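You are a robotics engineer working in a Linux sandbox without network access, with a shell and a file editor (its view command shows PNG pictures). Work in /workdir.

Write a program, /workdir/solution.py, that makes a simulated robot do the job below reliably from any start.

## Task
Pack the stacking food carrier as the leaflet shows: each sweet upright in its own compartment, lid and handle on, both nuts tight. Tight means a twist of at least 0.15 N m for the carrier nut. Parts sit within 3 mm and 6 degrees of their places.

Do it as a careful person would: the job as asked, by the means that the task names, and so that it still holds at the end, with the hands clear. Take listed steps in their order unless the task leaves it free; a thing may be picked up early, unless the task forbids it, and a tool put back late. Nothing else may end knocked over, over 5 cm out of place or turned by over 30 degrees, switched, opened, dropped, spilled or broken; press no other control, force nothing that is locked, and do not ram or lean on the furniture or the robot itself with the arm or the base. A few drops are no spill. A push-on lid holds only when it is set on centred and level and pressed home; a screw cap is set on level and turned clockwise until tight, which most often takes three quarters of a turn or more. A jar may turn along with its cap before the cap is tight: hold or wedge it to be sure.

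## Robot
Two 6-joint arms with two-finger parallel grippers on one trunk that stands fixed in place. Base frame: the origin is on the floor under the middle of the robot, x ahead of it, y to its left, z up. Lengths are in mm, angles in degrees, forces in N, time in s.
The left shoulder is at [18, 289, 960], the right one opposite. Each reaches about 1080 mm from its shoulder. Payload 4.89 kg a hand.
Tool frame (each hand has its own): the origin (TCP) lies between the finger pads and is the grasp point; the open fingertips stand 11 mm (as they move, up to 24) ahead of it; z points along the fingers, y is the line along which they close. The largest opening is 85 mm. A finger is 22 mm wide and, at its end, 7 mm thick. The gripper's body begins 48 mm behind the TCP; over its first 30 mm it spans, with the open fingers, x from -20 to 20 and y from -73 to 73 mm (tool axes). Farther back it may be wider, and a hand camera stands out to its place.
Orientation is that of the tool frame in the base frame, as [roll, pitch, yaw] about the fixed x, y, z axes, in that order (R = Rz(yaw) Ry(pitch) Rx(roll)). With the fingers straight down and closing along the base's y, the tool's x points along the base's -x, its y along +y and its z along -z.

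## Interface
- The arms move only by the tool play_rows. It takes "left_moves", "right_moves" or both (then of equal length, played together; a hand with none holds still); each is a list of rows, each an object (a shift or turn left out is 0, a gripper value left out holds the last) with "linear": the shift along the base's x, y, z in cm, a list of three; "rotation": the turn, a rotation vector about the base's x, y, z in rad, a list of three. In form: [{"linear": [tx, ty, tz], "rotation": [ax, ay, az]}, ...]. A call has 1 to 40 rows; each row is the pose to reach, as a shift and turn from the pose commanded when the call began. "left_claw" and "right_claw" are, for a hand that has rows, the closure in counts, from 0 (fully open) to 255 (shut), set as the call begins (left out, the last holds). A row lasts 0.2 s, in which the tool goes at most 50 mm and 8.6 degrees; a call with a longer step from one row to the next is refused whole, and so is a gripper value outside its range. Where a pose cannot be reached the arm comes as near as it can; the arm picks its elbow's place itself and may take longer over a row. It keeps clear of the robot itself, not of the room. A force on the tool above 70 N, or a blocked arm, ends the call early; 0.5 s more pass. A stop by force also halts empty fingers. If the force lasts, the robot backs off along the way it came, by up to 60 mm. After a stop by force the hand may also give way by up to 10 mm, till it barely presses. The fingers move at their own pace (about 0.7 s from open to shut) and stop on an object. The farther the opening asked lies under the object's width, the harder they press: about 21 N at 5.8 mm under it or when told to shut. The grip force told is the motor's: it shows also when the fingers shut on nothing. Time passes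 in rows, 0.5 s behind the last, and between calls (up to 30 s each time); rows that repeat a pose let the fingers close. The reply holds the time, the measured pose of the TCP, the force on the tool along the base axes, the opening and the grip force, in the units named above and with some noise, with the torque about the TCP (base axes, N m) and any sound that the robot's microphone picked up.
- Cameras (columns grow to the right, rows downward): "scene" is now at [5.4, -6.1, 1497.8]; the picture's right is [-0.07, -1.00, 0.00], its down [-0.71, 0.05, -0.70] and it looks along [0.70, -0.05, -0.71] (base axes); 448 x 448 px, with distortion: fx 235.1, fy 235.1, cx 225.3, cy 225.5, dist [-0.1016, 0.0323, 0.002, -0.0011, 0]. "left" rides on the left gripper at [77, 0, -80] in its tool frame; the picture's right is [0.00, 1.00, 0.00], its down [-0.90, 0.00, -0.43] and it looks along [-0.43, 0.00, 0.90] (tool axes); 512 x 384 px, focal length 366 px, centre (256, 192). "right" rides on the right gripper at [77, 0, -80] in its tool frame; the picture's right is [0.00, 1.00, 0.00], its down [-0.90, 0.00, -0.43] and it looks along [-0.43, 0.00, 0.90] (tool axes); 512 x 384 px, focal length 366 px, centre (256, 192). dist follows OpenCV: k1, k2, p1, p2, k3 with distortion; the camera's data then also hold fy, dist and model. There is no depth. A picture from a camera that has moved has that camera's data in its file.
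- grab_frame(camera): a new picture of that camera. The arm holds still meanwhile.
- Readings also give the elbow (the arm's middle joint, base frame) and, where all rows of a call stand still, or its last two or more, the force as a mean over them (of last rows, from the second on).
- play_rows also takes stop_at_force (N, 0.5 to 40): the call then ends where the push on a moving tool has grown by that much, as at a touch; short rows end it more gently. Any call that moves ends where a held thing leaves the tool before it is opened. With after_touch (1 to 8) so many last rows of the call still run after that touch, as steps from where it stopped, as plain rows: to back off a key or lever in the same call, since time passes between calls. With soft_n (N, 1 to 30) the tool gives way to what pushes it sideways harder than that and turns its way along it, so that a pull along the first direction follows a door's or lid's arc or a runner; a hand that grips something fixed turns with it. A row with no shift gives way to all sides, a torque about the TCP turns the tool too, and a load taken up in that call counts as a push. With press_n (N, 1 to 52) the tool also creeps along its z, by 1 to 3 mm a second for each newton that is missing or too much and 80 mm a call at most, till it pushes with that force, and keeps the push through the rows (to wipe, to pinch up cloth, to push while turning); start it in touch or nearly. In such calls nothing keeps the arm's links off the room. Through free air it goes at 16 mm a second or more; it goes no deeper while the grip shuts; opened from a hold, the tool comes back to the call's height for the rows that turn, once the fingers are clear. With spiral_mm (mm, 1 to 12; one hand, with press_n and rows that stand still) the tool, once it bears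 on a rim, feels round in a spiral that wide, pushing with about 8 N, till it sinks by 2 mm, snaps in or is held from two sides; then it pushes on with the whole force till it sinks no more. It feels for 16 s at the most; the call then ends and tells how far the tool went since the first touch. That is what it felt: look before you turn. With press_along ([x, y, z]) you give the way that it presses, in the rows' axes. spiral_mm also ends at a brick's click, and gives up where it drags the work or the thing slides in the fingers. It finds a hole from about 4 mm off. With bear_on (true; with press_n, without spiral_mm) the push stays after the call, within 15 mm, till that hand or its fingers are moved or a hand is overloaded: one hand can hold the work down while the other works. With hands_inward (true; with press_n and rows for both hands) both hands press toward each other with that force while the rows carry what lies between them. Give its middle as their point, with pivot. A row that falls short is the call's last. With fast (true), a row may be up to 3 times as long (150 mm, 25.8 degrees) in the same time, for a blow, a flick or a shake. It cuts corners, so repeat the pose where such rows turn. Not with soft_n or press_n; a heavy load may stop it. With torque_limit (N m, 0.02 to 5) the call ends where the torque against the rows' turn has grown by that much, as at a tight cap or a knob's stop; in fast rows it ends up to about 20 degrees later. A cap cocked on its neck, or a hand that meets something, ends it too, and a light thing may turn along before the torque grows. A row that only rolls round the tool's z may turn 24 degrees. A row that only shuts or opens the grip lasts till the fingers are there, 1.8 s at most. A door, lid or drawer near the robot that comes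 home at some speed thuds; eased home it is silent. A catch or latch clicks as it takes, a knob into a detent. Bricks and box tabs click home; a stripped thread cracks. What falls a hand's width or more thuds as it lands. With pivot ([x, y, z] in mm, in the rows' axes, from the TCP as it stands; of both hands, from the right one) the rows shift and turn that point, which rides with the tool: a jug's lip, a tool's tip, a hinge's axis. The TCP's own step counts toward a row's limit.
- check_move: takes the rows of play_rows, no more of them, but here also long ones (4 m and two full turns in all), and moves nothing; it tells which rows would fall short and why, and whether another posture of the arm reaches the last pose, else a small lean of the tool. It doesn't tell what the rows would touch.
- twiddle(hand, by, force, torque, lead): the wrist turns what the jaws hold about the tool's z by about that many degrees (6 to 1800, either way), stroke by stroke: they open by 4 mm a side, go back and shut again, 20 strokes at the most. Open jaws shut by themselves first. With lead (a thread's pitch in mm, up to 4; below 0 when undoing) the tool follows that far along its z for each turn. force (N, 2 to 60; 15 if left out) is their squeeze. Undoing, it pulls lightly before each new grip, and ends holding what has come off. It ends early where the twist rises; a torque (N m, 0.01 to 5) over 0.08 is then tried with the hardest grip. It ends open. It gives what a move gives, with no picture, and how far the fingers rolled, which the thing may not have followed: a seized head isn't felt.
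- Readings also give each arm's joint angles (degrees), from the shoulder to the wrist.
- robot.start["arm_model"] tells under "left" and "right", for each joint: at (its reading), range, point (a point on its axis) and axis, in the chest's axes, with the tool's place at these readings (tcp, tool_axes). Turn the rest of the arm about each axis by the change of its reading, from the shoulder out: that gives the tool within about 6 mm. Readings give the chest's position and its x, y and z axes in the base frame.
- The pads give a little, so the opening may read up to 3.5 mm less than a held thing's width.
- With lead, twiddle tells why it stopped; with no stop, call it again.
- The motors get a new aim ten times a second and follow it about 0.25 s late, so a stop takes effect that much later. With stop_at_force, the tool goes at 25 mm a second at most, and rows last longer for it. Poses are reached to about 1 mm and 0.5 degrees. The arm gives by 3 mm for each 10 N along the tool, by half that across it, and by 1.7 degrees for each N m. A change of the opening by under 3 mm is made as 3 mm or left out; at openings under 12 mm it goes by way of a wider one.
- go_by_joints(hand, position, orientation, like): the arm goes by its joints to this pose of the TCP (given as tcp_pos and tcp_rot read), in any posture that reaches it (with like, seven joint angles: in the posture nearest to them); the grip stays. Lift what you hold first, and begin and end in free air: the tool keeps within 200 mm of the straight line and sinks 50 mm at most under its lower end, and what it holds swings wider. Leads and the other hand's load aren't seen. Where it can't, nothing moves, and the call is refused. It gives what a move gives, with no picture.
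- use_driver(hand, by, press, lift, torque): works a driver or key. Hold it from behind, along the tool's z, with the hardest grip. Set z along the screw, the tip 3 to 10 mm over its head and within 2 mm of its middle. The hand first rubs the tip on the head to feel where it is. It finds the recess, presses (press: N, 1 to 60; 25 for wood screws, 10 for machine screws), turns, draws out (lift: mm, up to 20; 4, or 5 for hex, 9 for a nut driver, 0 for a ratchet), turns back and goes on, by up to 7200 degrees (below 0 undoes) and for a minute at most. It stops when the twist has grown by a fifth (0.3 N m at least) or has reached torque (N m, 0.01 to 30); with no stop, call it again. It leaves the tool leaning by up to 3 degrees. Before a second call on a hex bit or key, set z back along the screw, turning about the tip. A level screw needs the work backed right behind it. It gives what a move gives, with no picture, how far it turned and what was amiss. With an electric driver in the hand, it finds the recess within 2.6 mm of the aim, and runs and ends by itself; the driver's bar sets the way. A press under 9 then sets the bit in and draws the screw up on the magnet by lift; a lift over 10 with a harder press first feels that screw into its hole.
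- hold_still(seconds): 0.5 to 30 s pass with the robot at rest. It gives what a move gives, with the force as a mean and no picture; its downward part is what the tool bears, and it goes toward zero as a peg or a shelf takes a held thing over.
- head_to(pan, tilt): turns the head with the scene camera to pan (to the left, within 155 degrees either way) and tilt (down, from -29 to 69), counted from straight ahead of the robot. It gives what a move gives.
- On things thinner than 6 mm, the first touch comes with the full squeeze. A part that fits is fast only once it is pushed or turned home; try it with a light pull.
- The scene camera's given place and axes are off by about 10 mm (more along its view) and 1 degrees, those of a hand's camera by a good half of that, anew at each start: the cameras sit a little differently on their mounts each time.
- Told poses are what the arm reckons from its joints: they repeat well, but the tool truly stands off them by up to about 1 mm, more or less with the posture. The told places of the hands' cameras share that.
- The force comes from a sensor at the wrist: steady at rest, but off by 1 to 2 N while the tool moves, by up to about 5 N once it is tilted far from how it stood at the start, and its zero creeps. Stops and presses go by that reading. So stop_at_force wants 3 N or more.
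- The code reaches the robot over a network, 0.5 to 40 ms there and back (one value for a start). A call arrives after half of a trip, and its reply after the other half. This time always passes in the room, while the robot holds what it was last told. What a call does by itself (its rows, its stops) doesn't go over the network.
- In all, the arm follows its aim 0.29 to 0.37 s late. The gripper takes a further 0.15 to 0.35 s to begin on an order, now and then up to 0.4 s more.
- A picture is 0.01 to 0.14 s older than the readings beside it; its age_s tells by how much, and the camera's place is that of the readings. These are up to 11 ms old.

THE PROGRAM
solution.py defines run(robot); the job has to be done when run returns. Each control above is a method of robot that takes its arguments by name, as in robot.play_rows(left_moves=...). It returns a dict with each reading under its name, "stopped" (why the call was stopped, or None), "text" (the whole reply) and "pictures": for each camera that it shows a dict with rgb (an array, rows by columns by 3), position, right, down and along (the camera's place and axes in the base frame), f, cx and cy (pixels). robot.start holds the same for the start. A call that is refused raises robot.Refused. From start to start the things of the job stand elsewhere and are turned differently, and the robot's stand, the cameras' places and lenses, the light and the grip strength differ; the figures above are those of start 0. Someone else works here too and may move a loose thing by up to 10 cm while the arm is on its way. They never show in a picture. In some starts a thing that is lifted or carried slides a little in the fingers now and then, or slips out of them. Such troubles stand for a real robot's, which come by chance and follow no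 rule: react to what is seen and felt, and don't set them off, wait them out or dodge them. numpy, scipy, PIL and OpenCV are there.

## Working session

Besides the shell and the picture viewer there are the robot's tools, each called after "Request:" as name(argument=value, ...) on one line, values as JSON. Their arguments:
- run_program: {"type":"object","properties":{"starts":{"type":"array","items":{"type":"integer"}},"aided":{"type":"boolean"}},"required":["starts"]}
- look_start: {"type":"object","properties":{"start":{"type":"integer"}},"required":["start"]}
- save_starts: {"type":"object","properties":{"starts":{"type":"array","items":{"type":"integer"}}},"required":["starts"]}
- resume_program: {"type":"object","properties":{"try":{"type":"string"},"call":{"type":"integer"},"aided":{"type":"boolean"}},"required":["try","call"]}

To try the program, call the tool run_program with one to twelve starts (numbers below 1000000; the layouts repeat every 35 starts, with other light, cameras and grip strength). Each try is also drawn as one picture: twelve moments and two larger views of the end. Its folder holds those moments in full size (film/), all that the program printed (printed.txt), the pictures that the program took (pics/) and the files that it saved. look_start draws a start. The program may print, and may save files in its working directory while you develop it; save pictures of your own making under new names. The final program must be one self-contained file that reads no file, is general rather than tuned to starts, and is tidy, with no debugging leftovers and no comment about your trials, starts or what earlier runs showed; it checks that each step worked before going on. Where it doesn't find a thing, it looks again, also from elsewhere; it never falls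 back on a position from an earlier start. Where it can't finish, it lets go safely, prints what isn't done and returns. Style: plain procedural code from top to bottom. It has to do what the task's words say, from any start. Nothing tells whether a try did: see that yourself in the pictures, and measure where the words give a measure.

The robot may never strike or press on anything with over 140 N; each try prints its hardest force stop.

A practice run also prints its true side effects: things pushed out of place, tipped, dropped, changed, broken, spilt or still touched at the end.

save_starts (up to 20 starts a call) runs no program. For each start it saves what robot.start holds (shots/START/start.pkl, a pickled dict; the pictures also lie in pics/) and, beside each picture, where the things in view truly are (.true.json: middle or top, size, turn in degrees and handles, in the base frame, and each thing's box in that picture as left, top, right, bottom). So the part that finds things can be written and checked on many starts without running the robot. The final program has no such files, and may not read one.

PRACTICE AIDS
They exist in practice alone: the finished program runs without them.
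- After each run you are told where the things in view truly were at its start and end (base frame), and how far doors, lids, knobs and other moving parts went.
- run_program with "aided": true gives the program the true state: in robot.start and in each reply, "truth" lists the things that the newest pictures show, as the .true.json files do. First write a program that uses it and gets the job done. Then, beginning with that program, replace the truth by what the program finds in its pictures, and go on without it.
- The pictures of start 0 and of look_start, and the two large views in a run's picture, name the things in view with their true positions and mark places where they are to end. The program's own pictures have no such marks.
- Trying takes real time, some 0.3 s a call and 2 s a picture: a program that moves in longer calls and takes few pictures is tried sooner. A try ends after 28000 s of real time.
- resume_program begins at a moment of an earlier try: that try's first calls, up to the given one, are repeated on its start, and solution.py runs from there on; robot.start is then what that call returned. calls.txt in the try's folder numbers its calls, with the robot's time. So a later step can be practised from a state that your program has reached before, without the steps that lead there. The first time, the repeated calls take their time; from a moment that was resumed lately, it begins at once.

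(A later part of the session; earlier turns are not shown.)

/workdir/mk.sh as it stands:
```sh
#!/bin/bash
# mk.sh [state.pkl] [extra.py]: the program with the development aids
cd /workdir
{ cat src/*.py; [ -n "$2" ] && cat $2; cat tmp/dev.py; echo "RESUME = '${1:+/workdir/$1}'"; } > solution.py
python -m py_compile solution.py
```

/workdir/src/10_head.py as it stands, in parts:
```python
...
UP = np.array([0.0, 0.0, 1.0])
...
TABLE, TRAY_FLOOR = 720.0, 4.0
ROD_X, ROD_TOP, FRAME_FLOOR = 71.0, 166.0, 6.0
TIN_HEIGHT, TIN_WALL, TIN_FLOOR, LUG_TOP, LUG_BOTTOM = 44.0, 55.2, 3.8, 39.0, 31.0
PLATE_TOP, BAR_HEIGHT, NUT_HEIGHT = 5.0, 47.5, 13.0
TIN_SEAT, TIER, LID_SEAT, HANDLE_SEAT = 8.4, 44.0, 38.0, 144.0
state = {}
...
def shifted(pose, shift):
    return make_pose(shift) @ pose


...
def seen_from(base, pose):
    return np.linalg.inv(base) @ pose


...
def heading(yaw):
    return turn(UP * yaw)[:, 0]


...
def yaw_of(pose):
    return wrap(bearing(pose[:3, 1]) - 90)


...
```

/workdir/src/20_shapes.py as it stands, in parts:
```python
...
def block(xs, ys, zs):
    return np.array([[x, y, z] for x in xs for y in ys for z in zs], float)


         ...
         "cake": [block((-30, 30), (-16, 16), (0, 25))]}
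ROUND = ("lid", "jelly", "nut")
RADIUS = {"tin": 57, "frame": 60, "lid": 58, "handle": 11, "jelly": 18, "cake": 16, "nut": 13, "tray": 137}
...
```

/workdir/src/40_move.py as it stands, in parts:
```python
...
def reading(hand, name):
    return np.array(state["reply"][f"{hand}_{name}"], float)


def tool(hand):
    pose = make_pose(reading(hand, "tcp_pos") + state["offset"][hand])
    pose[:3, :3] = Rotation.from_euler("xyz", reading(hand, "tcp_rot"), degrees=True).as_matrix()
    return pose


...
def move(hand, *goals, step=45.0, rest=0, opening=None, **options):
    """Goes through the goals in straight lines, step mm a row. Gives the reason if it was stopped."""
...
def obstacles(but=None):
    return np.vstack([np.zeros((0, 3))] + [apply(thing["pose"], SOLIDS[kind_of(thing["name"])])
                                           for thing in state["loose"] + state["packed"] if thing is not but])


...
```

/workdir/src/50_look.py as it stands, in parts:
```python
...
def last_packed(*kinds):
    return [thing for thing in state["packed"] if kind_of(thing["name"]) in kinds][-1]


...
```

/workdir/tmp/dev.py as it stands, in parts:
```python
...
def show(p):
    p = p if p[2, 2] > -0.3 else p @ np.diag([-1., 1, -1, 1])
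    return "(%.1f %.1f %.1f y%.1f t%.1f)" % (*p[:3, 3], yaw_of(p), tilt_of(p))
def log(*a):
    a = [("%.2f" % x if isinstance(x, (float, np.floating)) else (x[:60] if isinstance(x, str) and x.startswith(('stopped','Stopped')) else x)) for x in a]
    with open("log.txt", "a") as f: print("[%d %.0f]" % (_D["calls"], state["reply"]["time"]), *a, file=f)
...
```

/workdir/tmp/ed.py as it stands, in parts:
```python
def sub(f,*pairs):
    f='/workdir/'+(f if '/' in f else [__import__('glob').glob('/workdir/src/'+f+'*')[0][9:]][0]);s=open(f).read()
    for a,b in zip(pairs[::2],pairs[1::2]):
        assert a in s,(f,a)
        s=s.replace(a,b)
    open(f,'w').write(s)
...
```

```bash
cd /workdir && cat src/30_see.py src/35_find.py
```

```text
# ---------------------------------------------------------------- seeing

def tip_ahead(opening):
    """How far the fingertips stand ahead of the TCP."""
    return np.interp(opening, [0, 25, 38, 50, 62, 74, 85], [24.4, 24.2, 23.2, 21.6, 19.2, 15.7, 11.2])


def finger_blocks(opening):
    """The corners of the parts of both fingers, in the tool frame."""
    inner, tip = opening / 2, tip_ahead(opening)
    finger = [block((-11, 11), (inner, inner + 7), (tip, tip - 38)),
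              block((-8, 8), (inner + 7, inner + 12.5), (tip - 5.5, tip - 38)),
              block((-14, 14), (inner, inner + 30), (tip - 39, tip - 65))]
    return finger + [part * [1, -1, 1] for part in finger]


def project(view, points):
    local = (points - view["camera"][:3, 3]) @ view["camera"][:3, :3]
    return local[..., :2] / np.maximum(local[..., 2:], 5.0) * view["f"] + view["centre"]


def unproject(view, pixel, z):
    ray = view["camera"][:3, :3] @ [*((pixel - view["centre"]) / view["f"]), 1.0]
    return view["camera"][:3, 3] + ray * (z - view["camera"][2, 3]) / min(ray[2], -0.05)


def sample(image, pixels):
    pixels = np.clip(pixels, -50, 2000).astype(np.float32)
    grid = pixels if pixels.ndim == 3 else pixels[None]
    values = cv2.remap(image, grid[..., 0], grid[..., 1], cv2.INTER_LINEAR)
    return values if pixels.ndim == 3 else values[0]


def without(view, pose, bodies, margin=5):
    """The same view, but blind where these convex bodies are."""
    free = view["free"].copy()
    for body in bodies:
        hull = cv2.convexHull(project(view, apply(pose, body)).round().astype(np.int32))
        cv2.fillConvexPoly(free, hull, 0.0)
        cv2.polylines(free, [hull], True, 0.0, 2 * margin)
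    return {**view, "free": free}


def mounted(view, mount, margin):
    """The view with its camera's true seat, and with the fingers blanked out."""
    free = np.zeros(view["rgb"].shape[:2], np.float32)
    free[4:-4, 4:-4] = 1
    world = make_pose(state["offset"][view["hand"]])
    view = {**view, "camera": world @ view["told"] @ mount, "tool": world @ view["told tool"], "free": free}
    return without(view, view["tool"], finger_blocks(view["opening"]), margin)


def make_view(hand, picture, tool, opening):
    told = make_pose(picture["position"])
    axes = np.column_stack([picture["right"], picture["down"], picture["along"]])
    told[:3, :3] = Rotation.from_matrix(axes).as_matrix()
    rgb = cv2.GaussianBlur(np.asarray(picture["rgb"], np.float32), (0, 0), 0.7)
    return {"hand": hand, "rgb": rgb, "grain": edge_field(rgb), "told": told, "told tool": tool, "opening": opening,
            "f": picture["f"], "centre": np.array([picture["cx"], picture["cy"]]) - 0.5}


def vivid(rgb):
    return 2.5 * rgb - 1.5 * rgb.mean(-1, keepdims=True)


def edge_field(rgb):
    """At each pixel the doubled direction across the edge, near unit length on a clear one."""
    dx, dy = (cv2.Scharr(vivid(rgb), -1, *order, scale=1 / 32) for order in ((1, 0), (0, 1)))
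    xx, yy, xy = (dx * dx).sum(2), (dy * dy).sum(2), (dx * dy).sum(2)
    return np.dstack([xx - yy, 2 * xy]) / (xx + yy + 25)[..., None]


def doubled(across):
    return np.column_stack([across[:, 0] ** 2 - across[:, 1] ** 2, 2 * across[:, 0] * across[:, 1]])


def trace(view, outline, pose):
    """An outline's points in the room and in the picture, and the picture's directions across it."""
    points, along, radius, side = np.hsplit(moved(outline, pose), [3, 6, 7])
    rays = points - view["camera"][:3, 3]
    flank = np.cross(along, rays)
    points = points + flank / (np.linalg.norm(flank, axis=1, keepdims=True) + 1e-9) * radius
    pixels = project(view, points)
    across = (project(view, points + 0.1 * along) - pixels)[:, ::-1] * [1, -1]
    across /= np.linalg.norm(across, axis=1, keepdims=True) + 1e-9
    visible = (sample(view["free"], pixels) > 0.99) & ((side * rays).sum(1) <= 0)
    return points[visible], pixels[visible], across[visible]


def support(views, outline, pose, least=0.5):
    """How well edges bear an outline out: 0 for none, near 1 for all. Unseen points under least count as none."""
    total, count = 0.0, 0
    for view in views:
        _, pixels, across = trace(view, outline, pose)
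        if len(pixels):
            total += (sample(view["grain"], pixels) * doubled(across)).sum()
            count += len(pixels)
    return total / max(count, least * len(outline))


def tinted(rgb, colour):
    first, last, palest, deepest = colour
    hue, saturation, _ = cv2.split(cv2.cvtColor(rgb, cv2.COLOR_RGB2HSV))
    return ((hue - first) % 360 <= last - first) & (saturation >= palest) & (saturation <= deepest)


def search(views, name, centre, span, yaws, count):
    """Slides an upright part's outline over plan views round centre, and gives the poses where it matches best."""
    kind, _, colour = PARTS[name]
    flat = OUTLINES[kind][OUTLINES[kind][:, 6] == 0]
    size = np.hypot(flat[:, 0], flat[:, 1]).max()
    cell = max(0.8, size / 55, span / 170, 1.3 * np.mean([np.linalg.norm(v["camera"][:3, 3] - centre) / v["f"] for v in views]))
    pad, half = int(size / cell) + 2, int(span / cell) + 1
    steps = np.arange(-half - pad, half + pad + 1) * cell
    grid = np.dstack([*np.meshgrid(steps, steps), np.zeros((len(steps),) * 2)]) + centre
    scores = np.zeros((len(yaws), 2 * half + 1, 2 * half + 1), np.float32)
    for height in np.unique(flat[:, 2]):
        edges, field, tint, seen = flat[flat[:, 2] == height], 0, 0, 0.5
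        for view in views:
            pixels = project(view, grid + UP * height)
            free, rgb = sample(view["free"], pixels), sample(view["rgb"], pixels)
            field, seen = field + edge_field(rgb) * free[..., None], seen + free
            tint = tint + free * (tinted(rgb, colour) if colour else 1)
        field = cv2.GaussianBlur(field / seen[..., None], (0, 0), 0.8)
        for score, yaw in zip(scores, yaws):
            spin, stamp = turn(UP * yaw)[:2, :2], np.zeros((2 * pad + 1, 2 * pad + 1, 2), np.float32)
            column, row = (np.round(edges[:, :2] @ spin.T / cell).astype(int) + pad).T
            np.add.at(stamp, (row, column), -doubled(edges[:, 3:5] @ spin.T))
            score += cv2.matchTemplate(field, stamp, cv2.TM_CCORR)
    patch = (int(1.5 * RADIUS[kind] / cell),) * 2
    tint = cv2.blur(tint, patch) / cv2.blur(seen, patch)
    best, poses = scores.max(0) * np.minimum(tint[pad:-pad, pad:-pad] / 0.2, 1), []
    while len(poses) < count and best.max() > 0.08 * len(flat):
        row, column = np.unravel_index(best.argmax(), best.shape)
        if tint[row + pad, column + pad] > 0.1:
            poses.append(make_pose(grid[row + pad, column + pad], yaws[scores[:, row, column].argmax()]))
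        cv2.circle(best, (int(column), int(row)), int(5 / cell) + 1, -1.0, -1)
    return poses


def edge_misses(view, outline, pose, reach):
    """For the points with an edge within reach pixels: place, miss, its change for each mm of shift, and weight."""
    points, pixels, across = trace(view, outline, pose)
    if not len(points):
        return points, np.zeros(0), points, np.zeros(0)
    offsets = np.arange(-reach - 1, reach + 1.01, 0.5)
    probes = pixels[:, None] + offsets[:, None] * across[:, None]
    along = across[:, None, ::-1] * [1, -1]
    colours = sum(sample(view["rgb"], probes + side * along) for side in (-0.8, 0, 0.8)) / 3
    slope = np.linalg.norm(vivid(colours[:, 2:] - colours[:, :-2]), axis=2)
    before, here, after, offsets = slope[:, :-2], slope[:, 1:-1], slope[:, 2:], offsets[2:-2]
    merit = (here >= before) * (here >= after) * np.sqrt(here) * np.exp(-(offsets / reach) ** 2)
    pick = np.arange(len(points)), merit.argmax(1)
    before, here, after = before[pick], here[pick], after[pick]
    miss = offsets[pick[1]] + 0.25 * (after - before) / np.maximum(2 * here - before - after, 1e-3)
    weight = (merit[pick] > 0) * here ** 2 / (here ** 2 + 150) / (1 + (miss / (0.25 * reach)) ** 2)
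    axes, lens = view["camera"][:3, :3], view["camera"][:3, 3]
    gain = np.column_stack([view["f"] * across, -((pixels - view["centre"]) * across).sum(1)]) @ axes.T
    return points, miss, gain / ((points - lens) @ axes[:, 2])[:, None], np.sqrt(weight)


def pose_gain(points, gain, origin):
    return np.hstack([gain, np.radians(np.cross(points - origin, gain))])


def nudged(pose, change):
    moved = shifted(pose, change[:3])
    moved[:3, :3] = turn(change[3:]) @ pose[:3, :3]
    return moved


def fit(views, outline, guess, slack, reaches=(4, 3, 2, 2, 1.5, 1.5)):
    """Draws an outline on to the edges. slack is how far each shift and turn may be off the guess."""
    change, stiffness = np.zeros(6), np.diag(1 / np.maximum(slack, 1e-3))
    for reach in reaches:
        pose = nudged(guess, change)
        rows, wanted = [stiffness], [-stiffness @ change]
        for view in views:
            points, miss, gain, weight = edge_misses(view, outline, pose, reach)
            rows.append(pose_gain(points, gain, pose[:3, 3]) * weight[:, None])
            wanted.append(miss * weight)
        change += np.linalg.lstsq(np.vstack(rows), np.concatenate(wanted), rcond=None)[0]
    return nudged(guess, change)


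# ---------------------------------------------------------------- finding

def kind_of(name):
    return PARTS[name][0]


def upright_fit(views, name, guess, height_slack):
    kind = kind_of(name)
    return fit(views, OUTLINES[kind], guess, [9, 9, height_slack, 0, 0, 0 if kind in ROUND else 9])


def candidates(views, name, centre, span, count, yaws=range(0, 180, 4), height_slack=0.3):
    """The places round centre where the part may stand, each with its support, best first."""
    kind = kind_of(name)
    poses = search(views, name, centre, span, [np.median(yaws)] if kind in ROUND else yaws, count) if views else []
    poses = [upright_fit(views, name, pose, height_slack) for pose in poses]
    return sorted(((support(views, OUTLINES[kind], pose), pose) for pose in poses), key=lambda found: -found[0])


def find_near(views, name, guess, span, least=0.4, height_slack=0.3):
    """The part's pose if it still stands about where it was, else None."""
    found = candidates(views, name, guess[:3, 3], span, 2, yaw_of(guess) + np.arange(-6, 7, 2), height_slack)
    return found[0][1] if found and found[0][0] > least else None


def find_all(stations, wanted, taken):
    """Up to the wanted number of each part, none in the place of another or of one that is taken."""
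    things = []
    for name, count in wanted.items():
        found = [one for views, centre in stations if count for one in candidates(views, name, centre, 260, count + 5)]
        for score, pose in sorted(found, key=lambda one: -one[0]):
            rivals = [thing for thing in things + taken if (thing["name"] == "tray") == (name == "tray")]
            gaps = [apart(pose, rival["pose"]) - RADIUS[kind_of(rival["name"])] for rival in rivals]
            if count and score > 0.45 and min(gaps, default=999) > RADIUS[kind_of(name)] - 8:
                things.append({"name": name, "pose": pose, "score": score})
                count -= 1
    return things


def edge_sightings(view, things, span):
    """For each thing that the view shows well: its number, and its edge points on the thing and in the picture."""
    sightings = []
    for number, thing in enumerate(things):
        pose, outline = find_near([view], thing["name"], thing["pose"], span, 0.55, 5), OUTLINES[kind_of(thing["name"])]
        if pose is not None:
            points, pixels, across = trace(view, outline, pose)
            _, miss, _, weight = edge_misses(view, outline, pose, 3)
            sightings.append((number, apply(np.linalg.inv(pose), points), pixels + across * miss[:, None], across * weight[:, None]))
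    return sightings


def solve_mount(views, things, mount):
    """The camera's true seat, at which the views agree on the things, or None. The things get their better poses."""
    for span, margin in ((24, 28), (5, 4)):
        views = [mounted(view, mount, margin) for view in views]
        seen = [(view, edge_sightings(view, things, span)) for view in views]
        if sum(len(sightings) >= len(things) / 3 for _, sightings in seen) < 3:
            return None

        def placed(values):
            changes = np.insert(values[6:].reshape(-1, 4), [3, 3], 0, axis=1)
            return [nudged(thing["pose"], change) for thing, change in zip(things, changes)]

        def misses(values):
            poses, rows = placed(values), [values / 30]
            for view, sightings in seen:
                view = {**view, "camera": view["camera"] @ nudged(np.eye(4), values[:6])}
                rows += [((project(view, apply(poses[number], points)) - pixels) * across).sum(1)
                         for number, points, pixels, across in sightings]
            return np.concatenate(rows)

        rough = least_squares(misses, np.zeros(6 + 4 * len(things)), method="lm", max_nfev=200).x
        best = least_squares(misses, rough, loss="soft_l1", f_scale=0.3, max_nfev=12)
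        for thing, pose in zip(things, placed(best.x)):
            thing["pose"] = pose
        mount = mount @ nudged(np.eye(4), best.x[:6])
        log("mount", mount[:3, 3], turn_between(np.eye(4), mount), [len(s) for _, s in seen], np.percentile(np.abs(best.fun), [50, 90]), np.array([t["pose"][2, 3] for t in things]))
    return mount if np.median(np.abs(best.fun)) < 0.3 else None
```

```bash
cd /workdir && cat src/40_move.py src/50_look.py
```

```text
# ---------------------------------------------------------------- moving

def call(control, **arguments):
    state["reply"] = getattr(state["robot"], control)(**arguments)
    return state["reply"]["stopped"]


def reading(hand, name):
    return np.array(state["reply"][f"{hand}_{name}"], float)


def tool(hand):
    pose = make_pose(reading(hand, "tcp_pos") + state["offset"][hand])
    pose[:3, :3] = Rotation.from_euler("xyz", reading(hand, "tcp_rot"), degrees=True).as_matrix()
    return pose


def posture(hand, pose):
    """At this tool pose: the arm's spare length, the bearing of the arm and the angle of its last joint."""
    wrist = pose[:3, 3] - WRIST_BACK * pose[:3, 2] - state["offset"][hand] - state["shoulder"][hand]
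    distance = max(np.hypot(*wrist[:2]), WRIST_SIDE + 1)
    swing = np.degrees(np.arcsin(WRIST_SIDE / distance))
    arm = bearing(wrist) + (swing if hand == "left" else -swing)
    link = np.cross(pose[:3, 2], heading(arm + 90))
    link /= np.linalg.norm(link)
    end = heading(arm) * np.sqrt(distance ** 2 - WRIST_SIDE ** 2) + UP * wrist[2] - WRIST_LINK * link
    return ARM_LENGTH - np.linalg.norm(end), arm, bearing([-link @ pose[:3, 0], -link @ pose[:3, 1]])


def reachable(hand, pose, spare=3.0):
    length, _, twist = posture(hand, pose)
    return length >= spare and abs(twist) <= 168


def drawn_in(hand, pose):
    """The pose, moved toward the shoulder if the arm is too short for it."""
    inward = heading(bearing(state["shoulder"][hand] - pose[:3, 3]))
    for _ in range(20):
        spare = posture(hand, pose)[0]
        if spare >= 0.5:
            break
        pose = shifted(pose, (2 - spare) * inward)
    return pose


def claw(opening):
    return int(np.clip(round((85.7 - opening) / 0.337), 0, 255))


def leg(hand, start, end, step):
    """Poses from start to end, easing out, and turning the way round that the last joint allows."""
    swing = sum(posture(hand, end)[1:]) - sum(posture(hand, start)[1:])
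    swing += wrap(yaw_of(end) - yaw_of(start) - swing)
    rest = turn_between(start, make_pose([0, 0, 0], -swing) @ end)
    shift = end[:3, 3] - start[:3, 3]
    count = int(np.ceil(max(np.linalg.norm(shift) / step, np.hypot(swing, np.linalg.norm(rest)) / min(step / 3, 7.5), 1)))
    shares = list(np.arange(1, count + 1) / count)
    if np.linalg.norm(shift) / count > 15:
        shares.insert(-1, 1 - 0.25 / count)
    poses = []
    for share in shares:
        pose = shifted(start, shift * share)
        pose[:3, :3] = turn(UP * swing * share) @ turn(rest * share) @ start[:3, :3]
        poses.append(drawn_in(hand, pose))
    return poses


def move(hand, *goals, step=45.0, rest=0, opening=None, **options):
    """Goes through the goals in straight lines, step mm a row. Gives the reason if it was stopped."""
    path = [tool(hand)]
    for goal in goals:
        path += leg(hand, path[-1], goal, step)
    path = path[1:] + path[-1:] * rest
    if opening is not None:
        options[f"{hand}_claw"] = claw(opening)
    start = tool(hand)
    while path:
        # The arm takes whole millimetres and half degrees.
        rows = [{"linear": (np.round(pose[:3, 3] - start[:3, 3]) / 10).tolist(),
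                 "rotation": np.radians(np.round(2 * turn_between(start, pose)) / 2).tolist()} for pose in path[:40]]
        stopped = call("play_rows", **{f"{hand}_moves": rows}, **options)
        if stopped:
            return stopped
        start = nudged(start, np.r_[np.multiply(rows[-1]["linear"], 10), np.degrees(rows[-1]["rotation"])])
        path = path[40:]
        options.pop(f"{hand}_claw", None)
    return None


def settle(hand, goal):
    """Takes out what is left of the error after a move."""
    for _ in range(2):
        now = tool(hand)
        if np.abs(goal[:3, 3] - now[:3, 3]).max() > 0.62 or np.abs(turn_between(now, goal)).max() > 0.35:
            move(hand, goal)


def set_grip(hand, opening):
    return move(hand, tool(hand), opening=opening)


def travel(hand, goal, hang=25.0, **options):
    """Goes up, across above the rods and down; hang tells how far the fingers or their load reach under the TCP."""
    level = TABLE + ROD_TOP + 10 + hang
    corners = [at_height(pose, level) for pose in (tool(hand), goal) if pose[2, 3] < level - 1]
    return move(hand, *corners, goal, **options)


def park(hand):
    goal = tool_pose(state["shoulder"][hand] + [400, 0, 90], 0)
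    if np.linalg.norm(tool(hand)[:3, 3] - goal[:3, 3]) > 20:
        travel(hand, goal)


def make_way(hand):
    park(HANDS[1 - HANDS.index(hand)])


def clearance(pose, opening, points):
    """How far the hand at this pose stays from the points; under zero where one lies in it."""
    local = apply(np.linalg.inv(pose), points[np.linalg.norm(points[:, :2] - pose[:2, 3], axis=1) < 170])
    gap = 99.0
    for body in finger_blocks(opening) + HAND_BLOCKS:
        beyond = np.maximum(body.min(0) - local, local - body.max(0))
        gap = (np.linalg.norm(np.maximum(beyond, 0), axis=1) + np.minimum(beyond.max(1), 0)).min(initial=gap)
    return gap


def obstacles(but=None):
    return np.vstack([np.zeros((0, 3))] + [apply(thing["pose"], SOLIDS[kind_of(thing["name"])])
                                           for thing in state["loose"] + state["packed"] if thing is not but])


def require(condition, trouble):
    if not condition:
        raise RuntimeError(trouble)


# ---------------------------------------------------------------- looking round

def look(hand):
    picture = state["robot"].grab_frame(camera=hand)["pictures"][hand]
    view = make_view(hand, picture, shifted(tool(hand), -state["offset"][hand]), float(reading(hand, "gripper_width")))
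    return mounted(view, state["mount"][hand], 4) if hand in state["mount"] else mounted(view, np.eye(4), 28)


def viewpoint(hand, target, distance, swing, lean, beyond=0):
    """The free and reachable tool pose with target in clear sight that is nearest to this lean and swing off the arm."""
    arm, points = posture(hand, tool_pose(target, 0))[1], obstacles()
    options = sorted((abs(aside) / 2 + abs(more) + back / 3, aside, more, back)
                     for aside in range(-120, 121, 10) for more in range(-10, 45, 5) for back in (0, 30, 60, 120))
    for _, aside, more, back in options:
        pose = tool_pose(target + beyond * heading(arm), arm + swing + aside, lean + more)
        pose = shifted(pose, -pose[:3, :3] @ (CAMERA_AT + (distance + back) * CLEAR_SIGHT))
        if reachable(hand, pose, 8) and clearance(pose, 85, points) > 18:
            return pose
    return None


def look_at(hand, target, shots):
    """Pictures of target, one for each distance, swing and lean that the hand can come near."""
    make_way(hand)
    views = []
    for shot in shots:
        pose = viewpoint(hand, target, *shot)
        if pose is not None:
            require(not travel(hand, pose, rest=1, opening=85), "the hand met something on its way")
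            views.append(look(hand))
    return views


def nearest_hand(point):
    return min(HANDS, key=lambda hand: np.linalg.norm(state["shoulder"][hand] - point))


def calibrate(hand, views, centre):
    """Finds how the hand's camera sits from the parts that stand round centre."""
    wanted = {name: count for name, (kind, count, _) in PARTS.items() if kind in ("tin", "jelly", "nut")}
    things = [thing for thing in find_all([(views[:1], centre)], wanted, []) if thing["score"] > 0.6]
    things = sorted(things, key=lambda thing: -thing["score"])[:6]
    if len(things) > 1:
        middle = np.mean([thing["pose"][:3, 3] for thing in things], 0) + UP * 35
        views = views + look_at(hand, middle, [(260, 100, -5, -50), (300, 0, 25), (260, -100, -5, -50)])
        mount = solve_mount(views, things, np.eye(4))
        if mount is not None:
            state["offset"][hand] = UP * (TABLE + TRAY_FLOOR - np.percentile([thing["pose"][2, 3] for thing in things], 65))
            state["mount"][hand] = mount


def recalibrate(hand, tin):
    """Improves on how the hand's camera sits, from close views of the tin in the frame."""
    if hand in state["mount"] and reachable(hand, tool_pose(tin["pose"][:3, 3] + UP * 200, 0)):
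        views = look_at(hand, tin["pose"][:3, 3] + UP * TIN_HEIGHT, [(190, 100, -5), (320, 80, -5, -110), (220, 0, 28), (320, -80, -5, -110), (190, -100, -5)])
        seen = dict(tin)
        mount = solve_mount(views, [seen], state["mount"][hand])
        if mount is not None:
            state["offset"][hand] = state["offset"][hand] + UP * (tin["pose"] - seen["pose"])[2, 3]
            state["mount"][hand] = mount


def floor_under(pose):
    trays = [seen_from(thing["pose"], pose)[:2, 3] for thing in state["loose"] if thing["name"] == "tray"]
    return TABLE + TRAY_FLOOR * any((np.abs(place) < [137, 150]).all() for place in trays)


def survey():
    """Finds the trays and all parts that aren't packed. While one is missing it looks on, from further places."""
    pan = state["robot"].start["head pan, tilt"][0]
    wanted = {name: count - [thing["name"] for thing in state["packed"]].count(name) for name, (_, count, _) in PARTS.items()}
    state["surveys"] += 1
    swing, stations = 25 * (state["surveys"] % 3 - 1), []
    rounds = ([(20, 830), (2, 800), (-22, 850)], [(-31, 930), (-20, 700), (-12, 930), (0, 680), (10, 930), (20, 700), (30, 900)])
    for places in rounds:
        for side, distance in places:
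            centre = distance * heading(pan + side) + UP * (TABLE + TRAY_FLOOR)
            hand = nearest_hand(centre)
            views = look_at(hand, centre, [(450, swing - 20, 0, 30), (450, swing + 50, 0, -20)])
            if views and hand not in state["mount"]:
                calibrate(hand, views, centre)
            if hand in state["mount"]:
                stations.append(([mounted(view, state["mount"][hand], 4) for view in views], centre))
        state["loose"] = find_all(stations, wanted, state["packed"])
        if len(state["loose"]) == sum(wanted.values()):
            break
    for thing in state["loose"]:
        height = TABLE if thing["name"] == "tray" else floor_under(thing["pose"])
        thing["pose"] = upright_fit(sum((views for views, _ in stations), []), thing["name"], at_height(thing["pose"], height), 0)
    log("survey", TABLE, [(t["name"], round(100 * t["score"]), show(t["pose"])) for t in state["loose"]])


def frame():
    return state["packed"][0]


def last_packed(*kinds):
    return [thing for thing in state["packed"] if kind_of(thing["name"]) in kinds][-1]


def sight_carrier(hand, exact):
    """Finds the carrier anew by its top part and, from two sides if it is to be exact, its rods."""
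    top = last_packed("frame", "tin", "lid")
    height = top["pose"][2, 3] + {"frame": 30, "tin": TIN_HEIGHT, "lid": 12}[kind_of(top["name"])]
    target = at_height(top["pose"], height)[:3, 3]
    across = wrap(yaw_of(frame()["pose"]) + 90 - posture(hand, tool_pose(target, 0))[1], 180)
    swings = [across, across - np.sign(across) * min(180, 150 + abs(across))] if exact else [across]
    swings.sort(key=lambda swing: -abs(swing))
    views = look_at(hand, target, [(max(TABLE + 290 - height, 180), swing, -5) for swing in swings])
    pose = find_near(views, top["name"], top["pose"], 8, 0.5, 3)
    if pose is None:
        return None
    carry = at_height(pose, top["pose"][2, 3]) @ np.linalg.inv(top["pose"])
    for thing in state["packed"]:
        thing["pose"] = carry @ thing["pose"]
    if exact:
        if top["name"] != "frame":
            tin = last_packed("tin")
            tin["pose"] = fit(views, LUGS, tin["pose"], [2, 2, 0, 0, 0, 2]) if top is not tin else tin["pose"]
            frame()["pose"] = at_height(tin["pose"], TABLE)
        frame()["pose"] = fit(views, rods(height - TABLE + 3), frame()["pose"], [1, 1, 0, 0, 0, 1], (2.5, 2, 2, 1.5, 1.5))
    log("carrier", hand, top["name"], show(pose), "frame", show(frame()["pose"]), support(views, OUTLINES[kind_of(top["name"])], pose), support(views, rods(height - TABLE + 3), frame()["pose"]))
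    return views
```

```bash
cd /workdir && cat src/60_work.py tmp/dev.py tmp/x_nut.py tmp/ed.py tmp/off.py tmp/v.py
```

```text
# ---------------------------------------------------------------- taking and putting

def strain(hand, pose, top, opening, points):
    """How awkward it is to come down from height top to this tool pose: 0 at best, over 10 for too much."""
    if not (reachable(hand, pose) and reachable(hand, at_height(pose, top))):
        return 999.0
    twist = abs(posture(hand, pose)[2])
    return 10 * np.exp(-clearance(pose, opening, points) / 3) + twist / 400 + max(twist - 100, 0) / 40


def plan(hand, thing, seat, rise):
    """The easiest grip to bring a thing to its seat from rise above it: its strain and the tool's poses at both ends."""
    kind, points, plans = kind_of(thing["name"]), obstacles(thing), []
    spins = [make_pose([0, 0, 0], spin) for spin in range(0, 360, 15 if kind in ROUND else 180)]
    wide, _, narrow, _ = OPENINGS[kind]
    for cost, grip in GRIPS[kind]:
        ends = [min(((strain(hand, pose, pose[2, 3] + lift, opening, points), pose) for pose in place @ spins @ grip),
                    key=lambda end: end[0]) for place, opening, lift in ((thing["pose"], wide, 30), (seat, narrow, rise))]
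        plans.append((cost + ends[0][0] + ends[1][0], ends[0][1], ends[1][1]))
    return min(plans, key=lambda one: one[0])


def holds(hand, kind):
    return abs(reading(hand, "gripper_width") - OPENINGS[kind][3] + 1) < 3


def take(hand, thing, pose):
    """Grips a thing at this tool pose, after a last look at it. Gives its pose in the tool's frame."""
    name, kind = thing["name"], kind_of(thing["name"])
    grip = seen_from(thing["pose"], pose)
    make_way(hand)
    above = shifted(pose, UP * (50 if kind == "frame" else 75))
    require(not travel(hand, drawn_in(hand, above), rest=1, opening=OPENINGS[kind][0]), "the hand met something on its way")
    view = look(hand)
    found = find_near([view], name, thing["pose"], 10)
    require(found is not None, f"the {name} isn't where it was")
    log("take", hand, name, show(thing["pose"]), show(found), support([view], OUTLINES[kind], found))
    thing["pose"] = at_height(found, thing["pose"][2, 3])
    pose = thing["pose"] @ grip
    move(hand, shifted(pose, UP * (45 if kind == "frame" else 25)))
    require(not move(hand, pose, step=4, stop_at_force=5), f"the fingers met something at the {name}")
    set_grip(hand, OPENINGS[kind][1])
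    log("grip", reading(hand, "gripper_width"), reading(hand, "gripper_force"), show(tool(hand)))
    require(holds(hand, kind), f"the fingers missed the {name}")
    held = seen_from(tool(hand), thing["pose"])
    held[1, 3] = np.linalg.inv(grip)[1, 3]
    return held


def let_go(hand, kind):
    """Opens the fingers a little and draws them straight up, till they are above the rods."""
    set_grip(hand, OPENINGS[kind][2])
    move(hand, at_height(tool(hand), max(TABLE + ROD_TOP + 35, tool(hand)[2, 3] + 30)))


def frame_place(thing):
    """The place between the trays where the hands best reach the carrier's top, with room round it."""
    trays = [other["pose"] for other in state["loose"] if other["name"] == "tray"]
    places, points = [thing["pose"]], obstacles(thing)
    if len(trays) == 2:
        middle = make_pose((trays[0][:3, 3] + trays[1][:3, 3]) / 2, bearing(trays[0][:3, 3] - trays[1][:3, 3]))
        places += [make_pose(spot, yaw_of(thing["pose"])) for spot in apply(middle, block(range(-60, 61, 10), range(-90, 91, 10), [0]))]

    def merit(place):
        ends = apply(place, block((-ROD_X, ROD_X), [0], [220]))
        reach = [min(posture(hand, tool_pose(end, 0))[0] for end in ends) for hand in HANDS]
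        room = np.linalg.norm(points[:, None, :2] - apply(place, SOLIDS["frame"][::3])[:, :2], axis=2).min()
        return np.clip(reach, -60, 10).sum() + 3 * min(max(reach), 10) + min(room, 30) + 20 * min(room, 10) - apart(place, thing["pose"]) / 50

    return max(places, key=merit)


def bring_frame():
    thing = next((thing for thing in state["loose"] if thing["name"] == "frame"), None)
    require(thing, "the frame wasn't found")
    place = frame_place(thing)
    log("frame place", show(place))
    if apart(place, thing["pose"]) > 1:
        (cost, pose, _), hand = min(((plan(hand, thing, thing["pose"], 50), hand) for hand in state["mount"]), key=lambda one: one[0][0])
        require(cost < 20, "no hand can take the frame")
        take(hand, thing, pose)
        goal = shifted(tool(hand), place[:3, 3] - thing["pose"][:3, 3])
        require(not move(hand, shifted(tool(hand), UP * 18), shifted(goal, UP * 18), shifted(goal, UP * 6), step=14), "the frame slipped")
        move(hand, shifted(goal, -UP), step=2, stop_at_force=4)
        let_go(hand, "frame")
        thing["pose"] = place
    state["loose"] = [other for other in state["loose"] if other is not thing]
    state["packed"] = [thing]


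def in_hand(view, name, held):
    """The pose in the tool's frame at which the view shows the held part."""
    kind = kind_of(name)
    pads = make_pose(UP * 14)
    views = [{**view, "camera": seen_from(view["tool"] @ pads, view["camera"])}]
    outline = moved(OUTLINES[kind], seen_from(pads, held))
    slid = fit(views, outline, np.eye(4), [1, 0.5, 0.3, 1, 1, 0.5], (5, 4, 3, 2, 2, 2))
    log("in hand", slid[:3, 3], turn_between(np.eye(4), slid), support(views, outline, slid, 0.3))
    return pads @ slid @ seen_from(pads, held)


def nearest_step(hand, goal, held):
    """Of the poses round goal that the arm's steps allow, the one that brings both holes nearest to the rods."""
    now, holes = tool(hand), apply(held, block((-ROD_X, ROD_X), [0], [LUG_BOTTOM]))
    change = np.r_[np.round(goal[:3, 3] - now[:3, 3]), np.round(2 * turn_between(now, goal)) / 2]
    poses = [nudged(now, change + [x, y, 0, 0, 0, yaw]) for x, y, yaw in block((-1, 0, 1), (-1, 0, 1), (-0.5, 0, 0.5))]
    return min(poses, key=lambda pose: np.linalg.norm((apply(pose, holes) - apply(goal, holes))[:, :2], axis=1).max())


def put(name, base, offset):
    kind = kind_of(name)
    threaded = kind in ("tin", "handle", "nut")
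    entry = TABLE + ROD_TOP - (LUG_BOTTOM if kind == "tin" else 0)
    seat = base["pose"] @ make_pose(offset)
    rise = TABLE + ROD_TOP + 10 - seat[2, 3]
    things = [thing for thing in state["loose"] if thing["name"] == name]
    require(things, f"no {name} was found")
    thing = min(things, key=lambda thing: apart(thing["pose"], seat))
    (cost, pick, place), hand = min(((plan(hand, thing, seat, rise), hand) for hand in state["mount"]),
                                    key=lambda one: one[0][0] + 2 * (one[1] != nearest_hand(thing["pose"][:3, 3])))
    log("plan", name, hand, cost, show(pick), show(place))
    require(cost < 20, f"no hand can bring the {name}")
    place = seen_from(seat, place)
    require(sight_carrier(hand, threaded or kind == "lid"), "the carrier isn't where it was")
    seat = base["pose"] @ make_pose(offset)
    spin = make_pose([0, 0, 0], yaw_of(place) - yaw_of(seen_from(thing["pose"], pick)))
    held = take(hand, thing, pick)
    seat = seat @ spin
    hang = place[2, 3]
    above = shifted(seat @ np.linalg.inv(held), UP * rise)
    require(not travel(hand, drawn_in(hand, shifted(above, 30 * heading(yaw_of(above)))), hang, rest=1), f"the {name} slipped")
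    view = look(hand)
    held = in_hand(view, name, held)
    goal = seat @ np.linalg.inv(held)
    if threaded:
        above = shifted(goal, UP * (entry + 4 - seat[2, 3]))
        move(hand, shifted(goal, UP * rise), above, step=20, rest=1)
        if kind != "nut":
            move(hand, nearest_step(hand, above, held))
        log("over", show(seen_from(above @ held, tool(hand) @ held)))
        look(hand)
        stopped = move(hand, shifted(tool(hand), -UP * 14), step=2, stop_at_force=4)
        log("entry", stopped, show(seen_from(seat, tool(hand) @ held)), reading(hand, "force"))
        if kind == "nut":
            return hand
        require(not stopped, "entry")
        goal = at_height(tool(hand), goal[2, 3])
        stopped = move(hand, shifted(goal, UP * 6), step=5, stop_at_force=8)
    else:
        stopped = move(hand, shifted(goal, UP * rise), shifted(goal, UP * min(45, rise)), rest=1)
        settle(hand, shifted(goal, UP * min(45, rise)))
        stopped = move(hand, shifted(goal, UP * 6), step=5, stop_at_force=4)
    log("down", stopped, show(seen_from(seat, tool(hand) @ held)), reading(hand, "force"))
    stopped = move(hand, shifted(goal, -UP * (0.5 if kind == "cake" else 8)), step=1, stop_at_force=3)
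    log("seat", stopped, show(seen_from(seat, tool(hand) @ held)), reading(hand, "force"))
    look(hand)
    let_go(hand, kind)
    thing["pose"] = base["pose"] @ make_pose(offset)
    state["loose"] = [other for other in state["loose"] if other is not thing]
    state["packed"].append(thing)
    return hand


QUARTERS = block((22.4, -22.4), (22.4, -22.4), [TIN_FLOOR])
STEPS = ([("blue tin", (0, 0, TIN_SEAT))] + [("green jelly", q) for q in QUARTERS]
         + [("yellow tin", (0, 0, TIN_SEAT + TIER))] + [("pink jelly", q) for q in QUARTERS]
         + [("white tin", (0, 0, TIN_SEAT + 2 * TIER)), ("cake", (0, 20.2, TIN_FLOOR)), ("cake", (0, -20.2, TIN_FLOOR)),
            ("lid", (0, 0, LID_SEAT)), ("handle", (0, 0, HANDLE_SEAT)), ("nut", (ROD_X, 0, HANDLE_SEAT + PLATE_TOP))])


def run(robot):
    start = robot.start
    state.update(robot=robot, reply=start, mount={}, loose=[], packed=[], offset={hand: np.zeros(3) for hand in HANDS}, surveys=0)
    if not restore():
        state["shoulder"] = {hand: np.add(start["chest position"], start["arm_model"][hand]["point"][0]) for hand in HANDS}
        survey()
        bring_frame()
    for name, offset in STEPS[len(state["packed"]) - 1:]:
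        checkpoint()
        put(name, frame() if kind_of(name) in ("tin", "handle", "nut") else last_packed("tin"), offset)
        if name == "blue tin":
            for hand in HANDS:
                recalibrate(hand, last_packed("tin"))


# ---- development aids
import pickle, time as _time, traceback as _tb, os as _os
np.set_printoptions(precision=2, suppress=True, linewidth=250)
_D = {"calls": 0, "t0": _time.time(), "pics": []}
def show(p):
    p = p if p[2, 2] > -0.3 else p @ np.diag([-1., 1, -1, 1])
    return "(%.1f %.1f %.1f y%.1f t%.1f)" % (*p[:3, 3], yaw_of(p), tilt_of(p))
def log(*a):
    a = [("%.2f" % x if isinstance(x, (float, np.floating)) else (x[:60] if isinstance(x, str) and x.startswith(('stopped','Stopped')) else x)) for x in a]
    with open("log.txt", "a") as f: print("[%d %.0f]" % (_D["calls"], state["reply"]["time"]), *a, file=f)
def checkpoint():
    pickle.dump({k: v for k, v in state.items() if k not in ("robot",)}, open("state_%d.pkl" % _D["calls"], "wb"))
    log("checkpoint", len(state["packed"]))
def restore():
    if not RESUME: return False
    state.update(pickle.load(open(RESUME, "rb"))); _D["calls"] = int(RESUME.split("_")[-1][:-4]); return True
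class _Robot:
    def __init__(s, r): s.r = r; s.start = r.start; s.Refused = r.Refused
    def __getattr__(s, n):
        def f(**k):
            _D["calls"] += 1
            out = getattr(s.r, n)(**k)
            if n == "grab_frame":
                h = k["camera"]
                if h in HANDS: pickle.dump(dict(hand=h, picture=out["pictures"][h], tool=tool(h), opening=float(reading(h, "gripper_width")), mount=state["mount"].get(h), offset=state["offset"][h], truth=out.get("truth")), open("view_%d.pkl" % _D["calls"], "wb"))
            else:
                if out.get("stopped") and "as was asked" not in out["stopped"]: log("STOP", out["stopped"][:150])
                if "sound" in out["text"]: log("SOUND", [l for l in out["text"].split("\n") if "sound" in l])
            return out
        return f
_run = run
def run(robot):
    try: _run(_Robot(robot))
    except Exception: log(_tb.format_exc()); print(_tb.format_exc()[-500:])
    print("sim %.0f real %.0f calls %d" % (state["reply"]["time"], _time.time() - _D["t0"], _D["calls"]))
_r0 = run
def run(robot):
    _r0(robot); h = "right"; checkpoint()
    def tr(): return [(t["centre"], t["yaw"], t["tilt"]) for t in robot.grab_frame(camera=h)["truth"] if "nut" in t["name"] or "frame" in t["name"]]
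    def st(*a): log(*a, show(tool(h)), reading(h, "force"), reading(h, "wrist_torque"), reading(h, "gripper_width"), reading(h, "gripper_force"))
    st("push", move(h, shifted(tool(h), -UP * 6), step=1, stop_at_force=4), tr())
    def roll(by, pace, lead=0, rest=0, **o):
        n = int(np.ceil(abs(by) / pace)); sh = [(i + 1) / n for i in range(n)] + [1] * rest
        return call("play_rows", right_moves=[{"linear": [0, 0, -lead * s / 10], "rotation": [0, 0, -np.radians(by * s)]} for s in sh], **o)
    st("first", roll(150, 23, torque_limit=0.1), tr())
    for i in range(10):
        set_grip(h, 33); roll(-300, 23); set_grip(h, 23); st("grip")
        s = roll(300, 23, 1, torque_limit=0.1); st("stroke", s, tr())
        if s: break
    set_grip(h, 0)
    for lim in (0.1, 0.1, 0.2):
        s = roll(30, 2, torque_limit=lim); st("tight", s, tr())
    let_go(h, "nut")
    t = min([t for t in state["loose"] if t["name"] == "nut"], key=lambda t: np.linalg.norm(t["pose"][:2, 3] - [792, -510]))
    state["loose"] = [o for o in state["loose"] if o is not t]
    put("nut", frame(), (-ROD_X, 0, HANDLE_SEAT + PLATE_TOP))
    st("push", move(h, shifted(tool(h), -UP * 6), step=1, stop_at_force=4), tr())
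    for i in range(2):
        o = robot.twiddle(hand=h, by=1800, lead=1, force=20, torque=0.25); state["reply"] = o
        st("tw", [l for l in o["text"].split("\n") if not l.startswith(("left", "chest", "head", "right"))], tr())
        if o["stopped"]: break
    let_go(h, "nut"); sight_carrier(h, True); look_at(h, frame()["pose"][:3, 3] + UP * 150, [(200, 90, 40)])
def sub(f,*pairs):
    f='/workdir/'+(f if '/' in f else [__import__('glob').glob('/workdir/src/'+f+'*')[0][9:]][0]);s=open(f).read()
    for a,b in zip(pairs[::2],pairs[1::2]):
        assert a in s,(f,a)
        s=s.replace(a,b)
    open(f,'w').write(s)
def func(f,name,text):
    import re,glob
    f=glob.glob('/workdir/src/'+f+'*')[0];s=open(f).read()
    m=re.search(r'^def '+name+r'\(.*?(?=^\S|\Z)',s,re.S|re.M);assert m,name
    open(f,'w').write(s[:m.start()]+(text.strip('\n')+'\n\n\n' if text else '')+s[m.end():])
import pickle,json,time,collections,sys,glob
for f in sorted(glob.glob('/workdir/src/*.py')): exec(open(f).read())
exec(open('/workdir/tmp/dev.py').read());log=print
state['offset']={h:np.zeros(3) for h in HANDS}
def V(run,n,mount=None):
    s=pickle.load(open(glob.glob(f'/workdir/runs/{run}*/view_{n}.pkl')[0],'rb'))
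    if 'offset' in s: state['offset'][s['hand']]=s['offset']
    try: v=make_view(s['picture'],s['tool'],s['opening'])
    except TypeError: v=make_view(s['hand'],s['picture'],shifted(s['tool'],-state['offset'][s['hand']]),s['opening'])
    m=s['mount'] if mount is None else mount
    v=mounted(v,np.eye(4) if m is None else m,4);v['raw']=np.asarray(s['picture']['rgb'],np.uint8);v['truth']=s['truth'];return v
def draw(v,items,sc=2,crop=None):
    im=cv2.resize(v['raw'][...,::-1],None,fx=sc,fy=sc,interpolation=cv2.INTER_CUBIC).copy();P=[]
    for (o,p),c in zip(items,[(0,255,255),(255,255,0),(255,0,255),(0,255,0)]*9):
        for q in trace(v,o,p)[1]: cv2.circle(im,tuple((((q+.5)*sc-.5)*16).astype(int).tolist()),14,c,-1,cv2.LINE_AA,4);P.append(q*sc)
    if crop: im=cv2.getRectSubPix(im,(crop,crop),tuple(np.round((np.min(P,0)+np.max(P,0))/2).tolist()))
    return im[::-1,::-1]
def save(ims,cols):
    ims=list(ims)
    while len(ims)%cols: ims.append(np.zeros_like(ims[0]))
    cv2.imwrite('/workdir/tmp/a.png',np.vstack([np.hstack(ims[i:i+cols]) for i in range(0,len(ims),cols)]))
# v.py run scale cols calls... (a-b for ranges) -> tmp/a.png
import sys,cv2,numpy as np,glob,pickle,os
d=glob.glob('/workdir/runs/'+sys.argv[1])[0];sc,cols=float(sys.argv[2]),int(sys.argv[3]);ims=[]
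for a in sys.argv[4:]:
    lo,hi=(a.split('-')*2)[:2]
    for n in range(int(lo),int(hi)+1):
        f=f'{d}/view_{n}.pkl'
        if not os.path.exists(f): continue
        s=pickle.load(open(f,'rb'));im=np.asarray(s['picture']['rgb'],np.uint8)[::-1,::-1,::-1]
        im=cv2.resize(im,None,fx=sc,fy=sc,interpolation=cv2.INTER_CUBIC if sc>1 else cv2.INTER_AREA).copy()
        cv2.putText(im,f"{n} {s['hand']}",(3,14),0,0.5,(0,255,255),1);ims.append(im)
while len(ims)%cols: ims.append(np.zeros_like(ims[0]))
cv2.imwrite('/workdir/tmp/a.png',np.vstack([np.hstack(ims[i:i+cols]) for i in range(0,len(ims),cols)]))
```

```bash
cd /workdir && cat > tmp/e1.py <<'EOF'
exec(open('/workdir/tmp/ed.py').read())
sub('10','5.0, 47.5, 13.0','5.0, 47.5, 14.0')
sub('40','''    """Goes up, across above the rods and down; hang tells how far the fingers or their load reach under the TCP."""
    level = TABLE + ROD_TOP + 10 + hang
''','''    """Goes up, across above all things and down; hang tells how far the fingers or their load reach under the TCP."""
    level = headroom() + hang
''','def travel(','''def headroom():
    return obstacles()[:, 2].max(initial=TABLE + ROD_TOP - 8) + 18


def travel(''')
sub('50','''    if exact:
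        if top''','''    if exact and state["packed"][-1] is last_packed("frame", "tin", "jelly", "cake", "lid"):
        if top''')
sub('60','''    above = shifted(pose, UP * (50 if kind == "frame" else 75))
''','''    above = shifted(pose, UP * (50 if kind == "frame" else 75) - 30 * (kind in SMALL) * heading(yaw_of(pose)))
''','max(TABLE + ROD_TOP + 35, tool(hand)[2, 3] + 30)','max(headroom() + 25, tool(hand)[2, 3] + 30)',
'''        if kind == "nut":
            return hand
''','''        if kind == "nut":
            for hop in HOPS[1:]:
                if not stopped or (tool(hand) @ held)[2, 3] < entry - 4:
                    break
                move(hand, shifted(tool(hand), UP * 5), shifted(above, hop), rest=1)
                stopped = move(hand, shifted(tool(hand), -UP * 14), step=2, stop_at_force=4)
                log("hop", hop, stopped, show(seen_from(seat, tool(hand) @ held)), reading(hand, "force"))
            state["loose"] = [other for other in state["loose"] if other is not thing]
            return hand
''','QUARTERS = block','''HOPS = sorted((hop for hop in block(range(-3, 4), range(-3, 4), [0]) if hop.sum() % 2 == 0), key=np.linalg.norm)[:13]
QUARTERS = block''')
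sub('20','ROUND = (','SMALL = ("jelly", "cake", "nut")\nROUND = (')
sub('tmp/dev.py','''if "sound" in out["text"]: log("SOUND", [l for l in out["text"].split("\\n") if "sound" in l])''','''if "heard" in out["text"]: log("SOUND", [l for l in out["text"].split("\\n") if "heard" in l])''')
sub('tmp/x_nut.py','''    t = min([t for t in state["loose"] if t["name"] == "nut"], key=lambda t: np.linalg.norm(t["pose"][:2, 3] - [792, -510]))
    state["loose"] = [o for o in state["loose"] if o is not t]
''','')
EOF
python tmp/e1.py && ./mk.sh tmp/state_241.pkl tmp/x_nut.py
```

```text
(no output)
```

Request:
resume_program(try="011_start0", call=241, aided=true)

```text
start 0: the program ran to its end; ended at 841 s after 188 calls; force stops 0; side effects: none; picture: runs/018_start0/film.png
truly, at the start (base frame, mm): carrier frame middle [865.0, -50.0, 803.0], turned -179.0 degrees; blue carrier tin middle [747.0, 167.0, 746.0], turned -48.0 degrees; yellow carrier tin middle [754.0, 299.0, 746.0], turned -48.0 degrees; white carrier tin middle [890.0, 159.0, 746.0], turned -48.0 degrees; carrier lid middle [898.0, 291.0, 738.0], turned -93.0 degrees; carrier handle middle [916.0, -311.0, 751.0], turned -90.0 degrees; green jelly mould middle [693.0, -247.0, 738.0], turned -90.0 degrees; green jelly mould middle [693.0, -313.0, 738.0], turned -90.0 degrees; green jelly mould middle [693.0, -379.0, 738.0], turned -90.0 degrees; green jelly mould middle [693.0, -445.0, 738.0], turned -90.0 degrees; pink jelly mould middle [761.0, -247.0, 738.0], turned -90.0 degrees; pink jelly mould middle [774.0, -309.0, 738.0], turned 83.0 degrees; pink jelly mould middle [761.0, -379.0, 738.0], turned -90.0 degrees; pink jelly mould middle [861.0, -507.0, 734.0], turned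 95.0 degrees; layer cake middle [838.0, -261.0, 737.0], turned -90.0 degrees; layer cake middle [833.0, -374.0, 737.0], turned 37.0 degrees
truly, at the end (base frame, mm): carrier frame middle [764.0, -9.0, 803.0], turned -179.0 degrees; blue carrier tin middle [764.0, -9.0, 750.0], turned 1.0 degrees; yellow carrier tin middle [764.0, -9.0, 794.0], turned 1.0 degrees; white carrier tin middle [764.0, -9.0, 838.0], turned 1.0 degrees; carrier lid middle [765.0, -9.0, 868.0], turned -122.0 degrees; carrier handle middle [767.0, -9.0, 898.0], turned 1.0 degrees; carrier nut middle [683.0, -40.0, 727.0], turned -147.0 degrees; carrier nut middle [835.0, -8.0, 876.0], turned 88.0 degrees; brown sweets tray middle [798.0, -346.0, 726.0], turned -90.0 degrees; carrier leaflet middle [1141.0, -94.0, 853.0], turned -97.0 degrees; brown tin tray middle [822.0, 229.0, 726.0], turned -93.0 degrees
sim 841 real 682 calls 429
```

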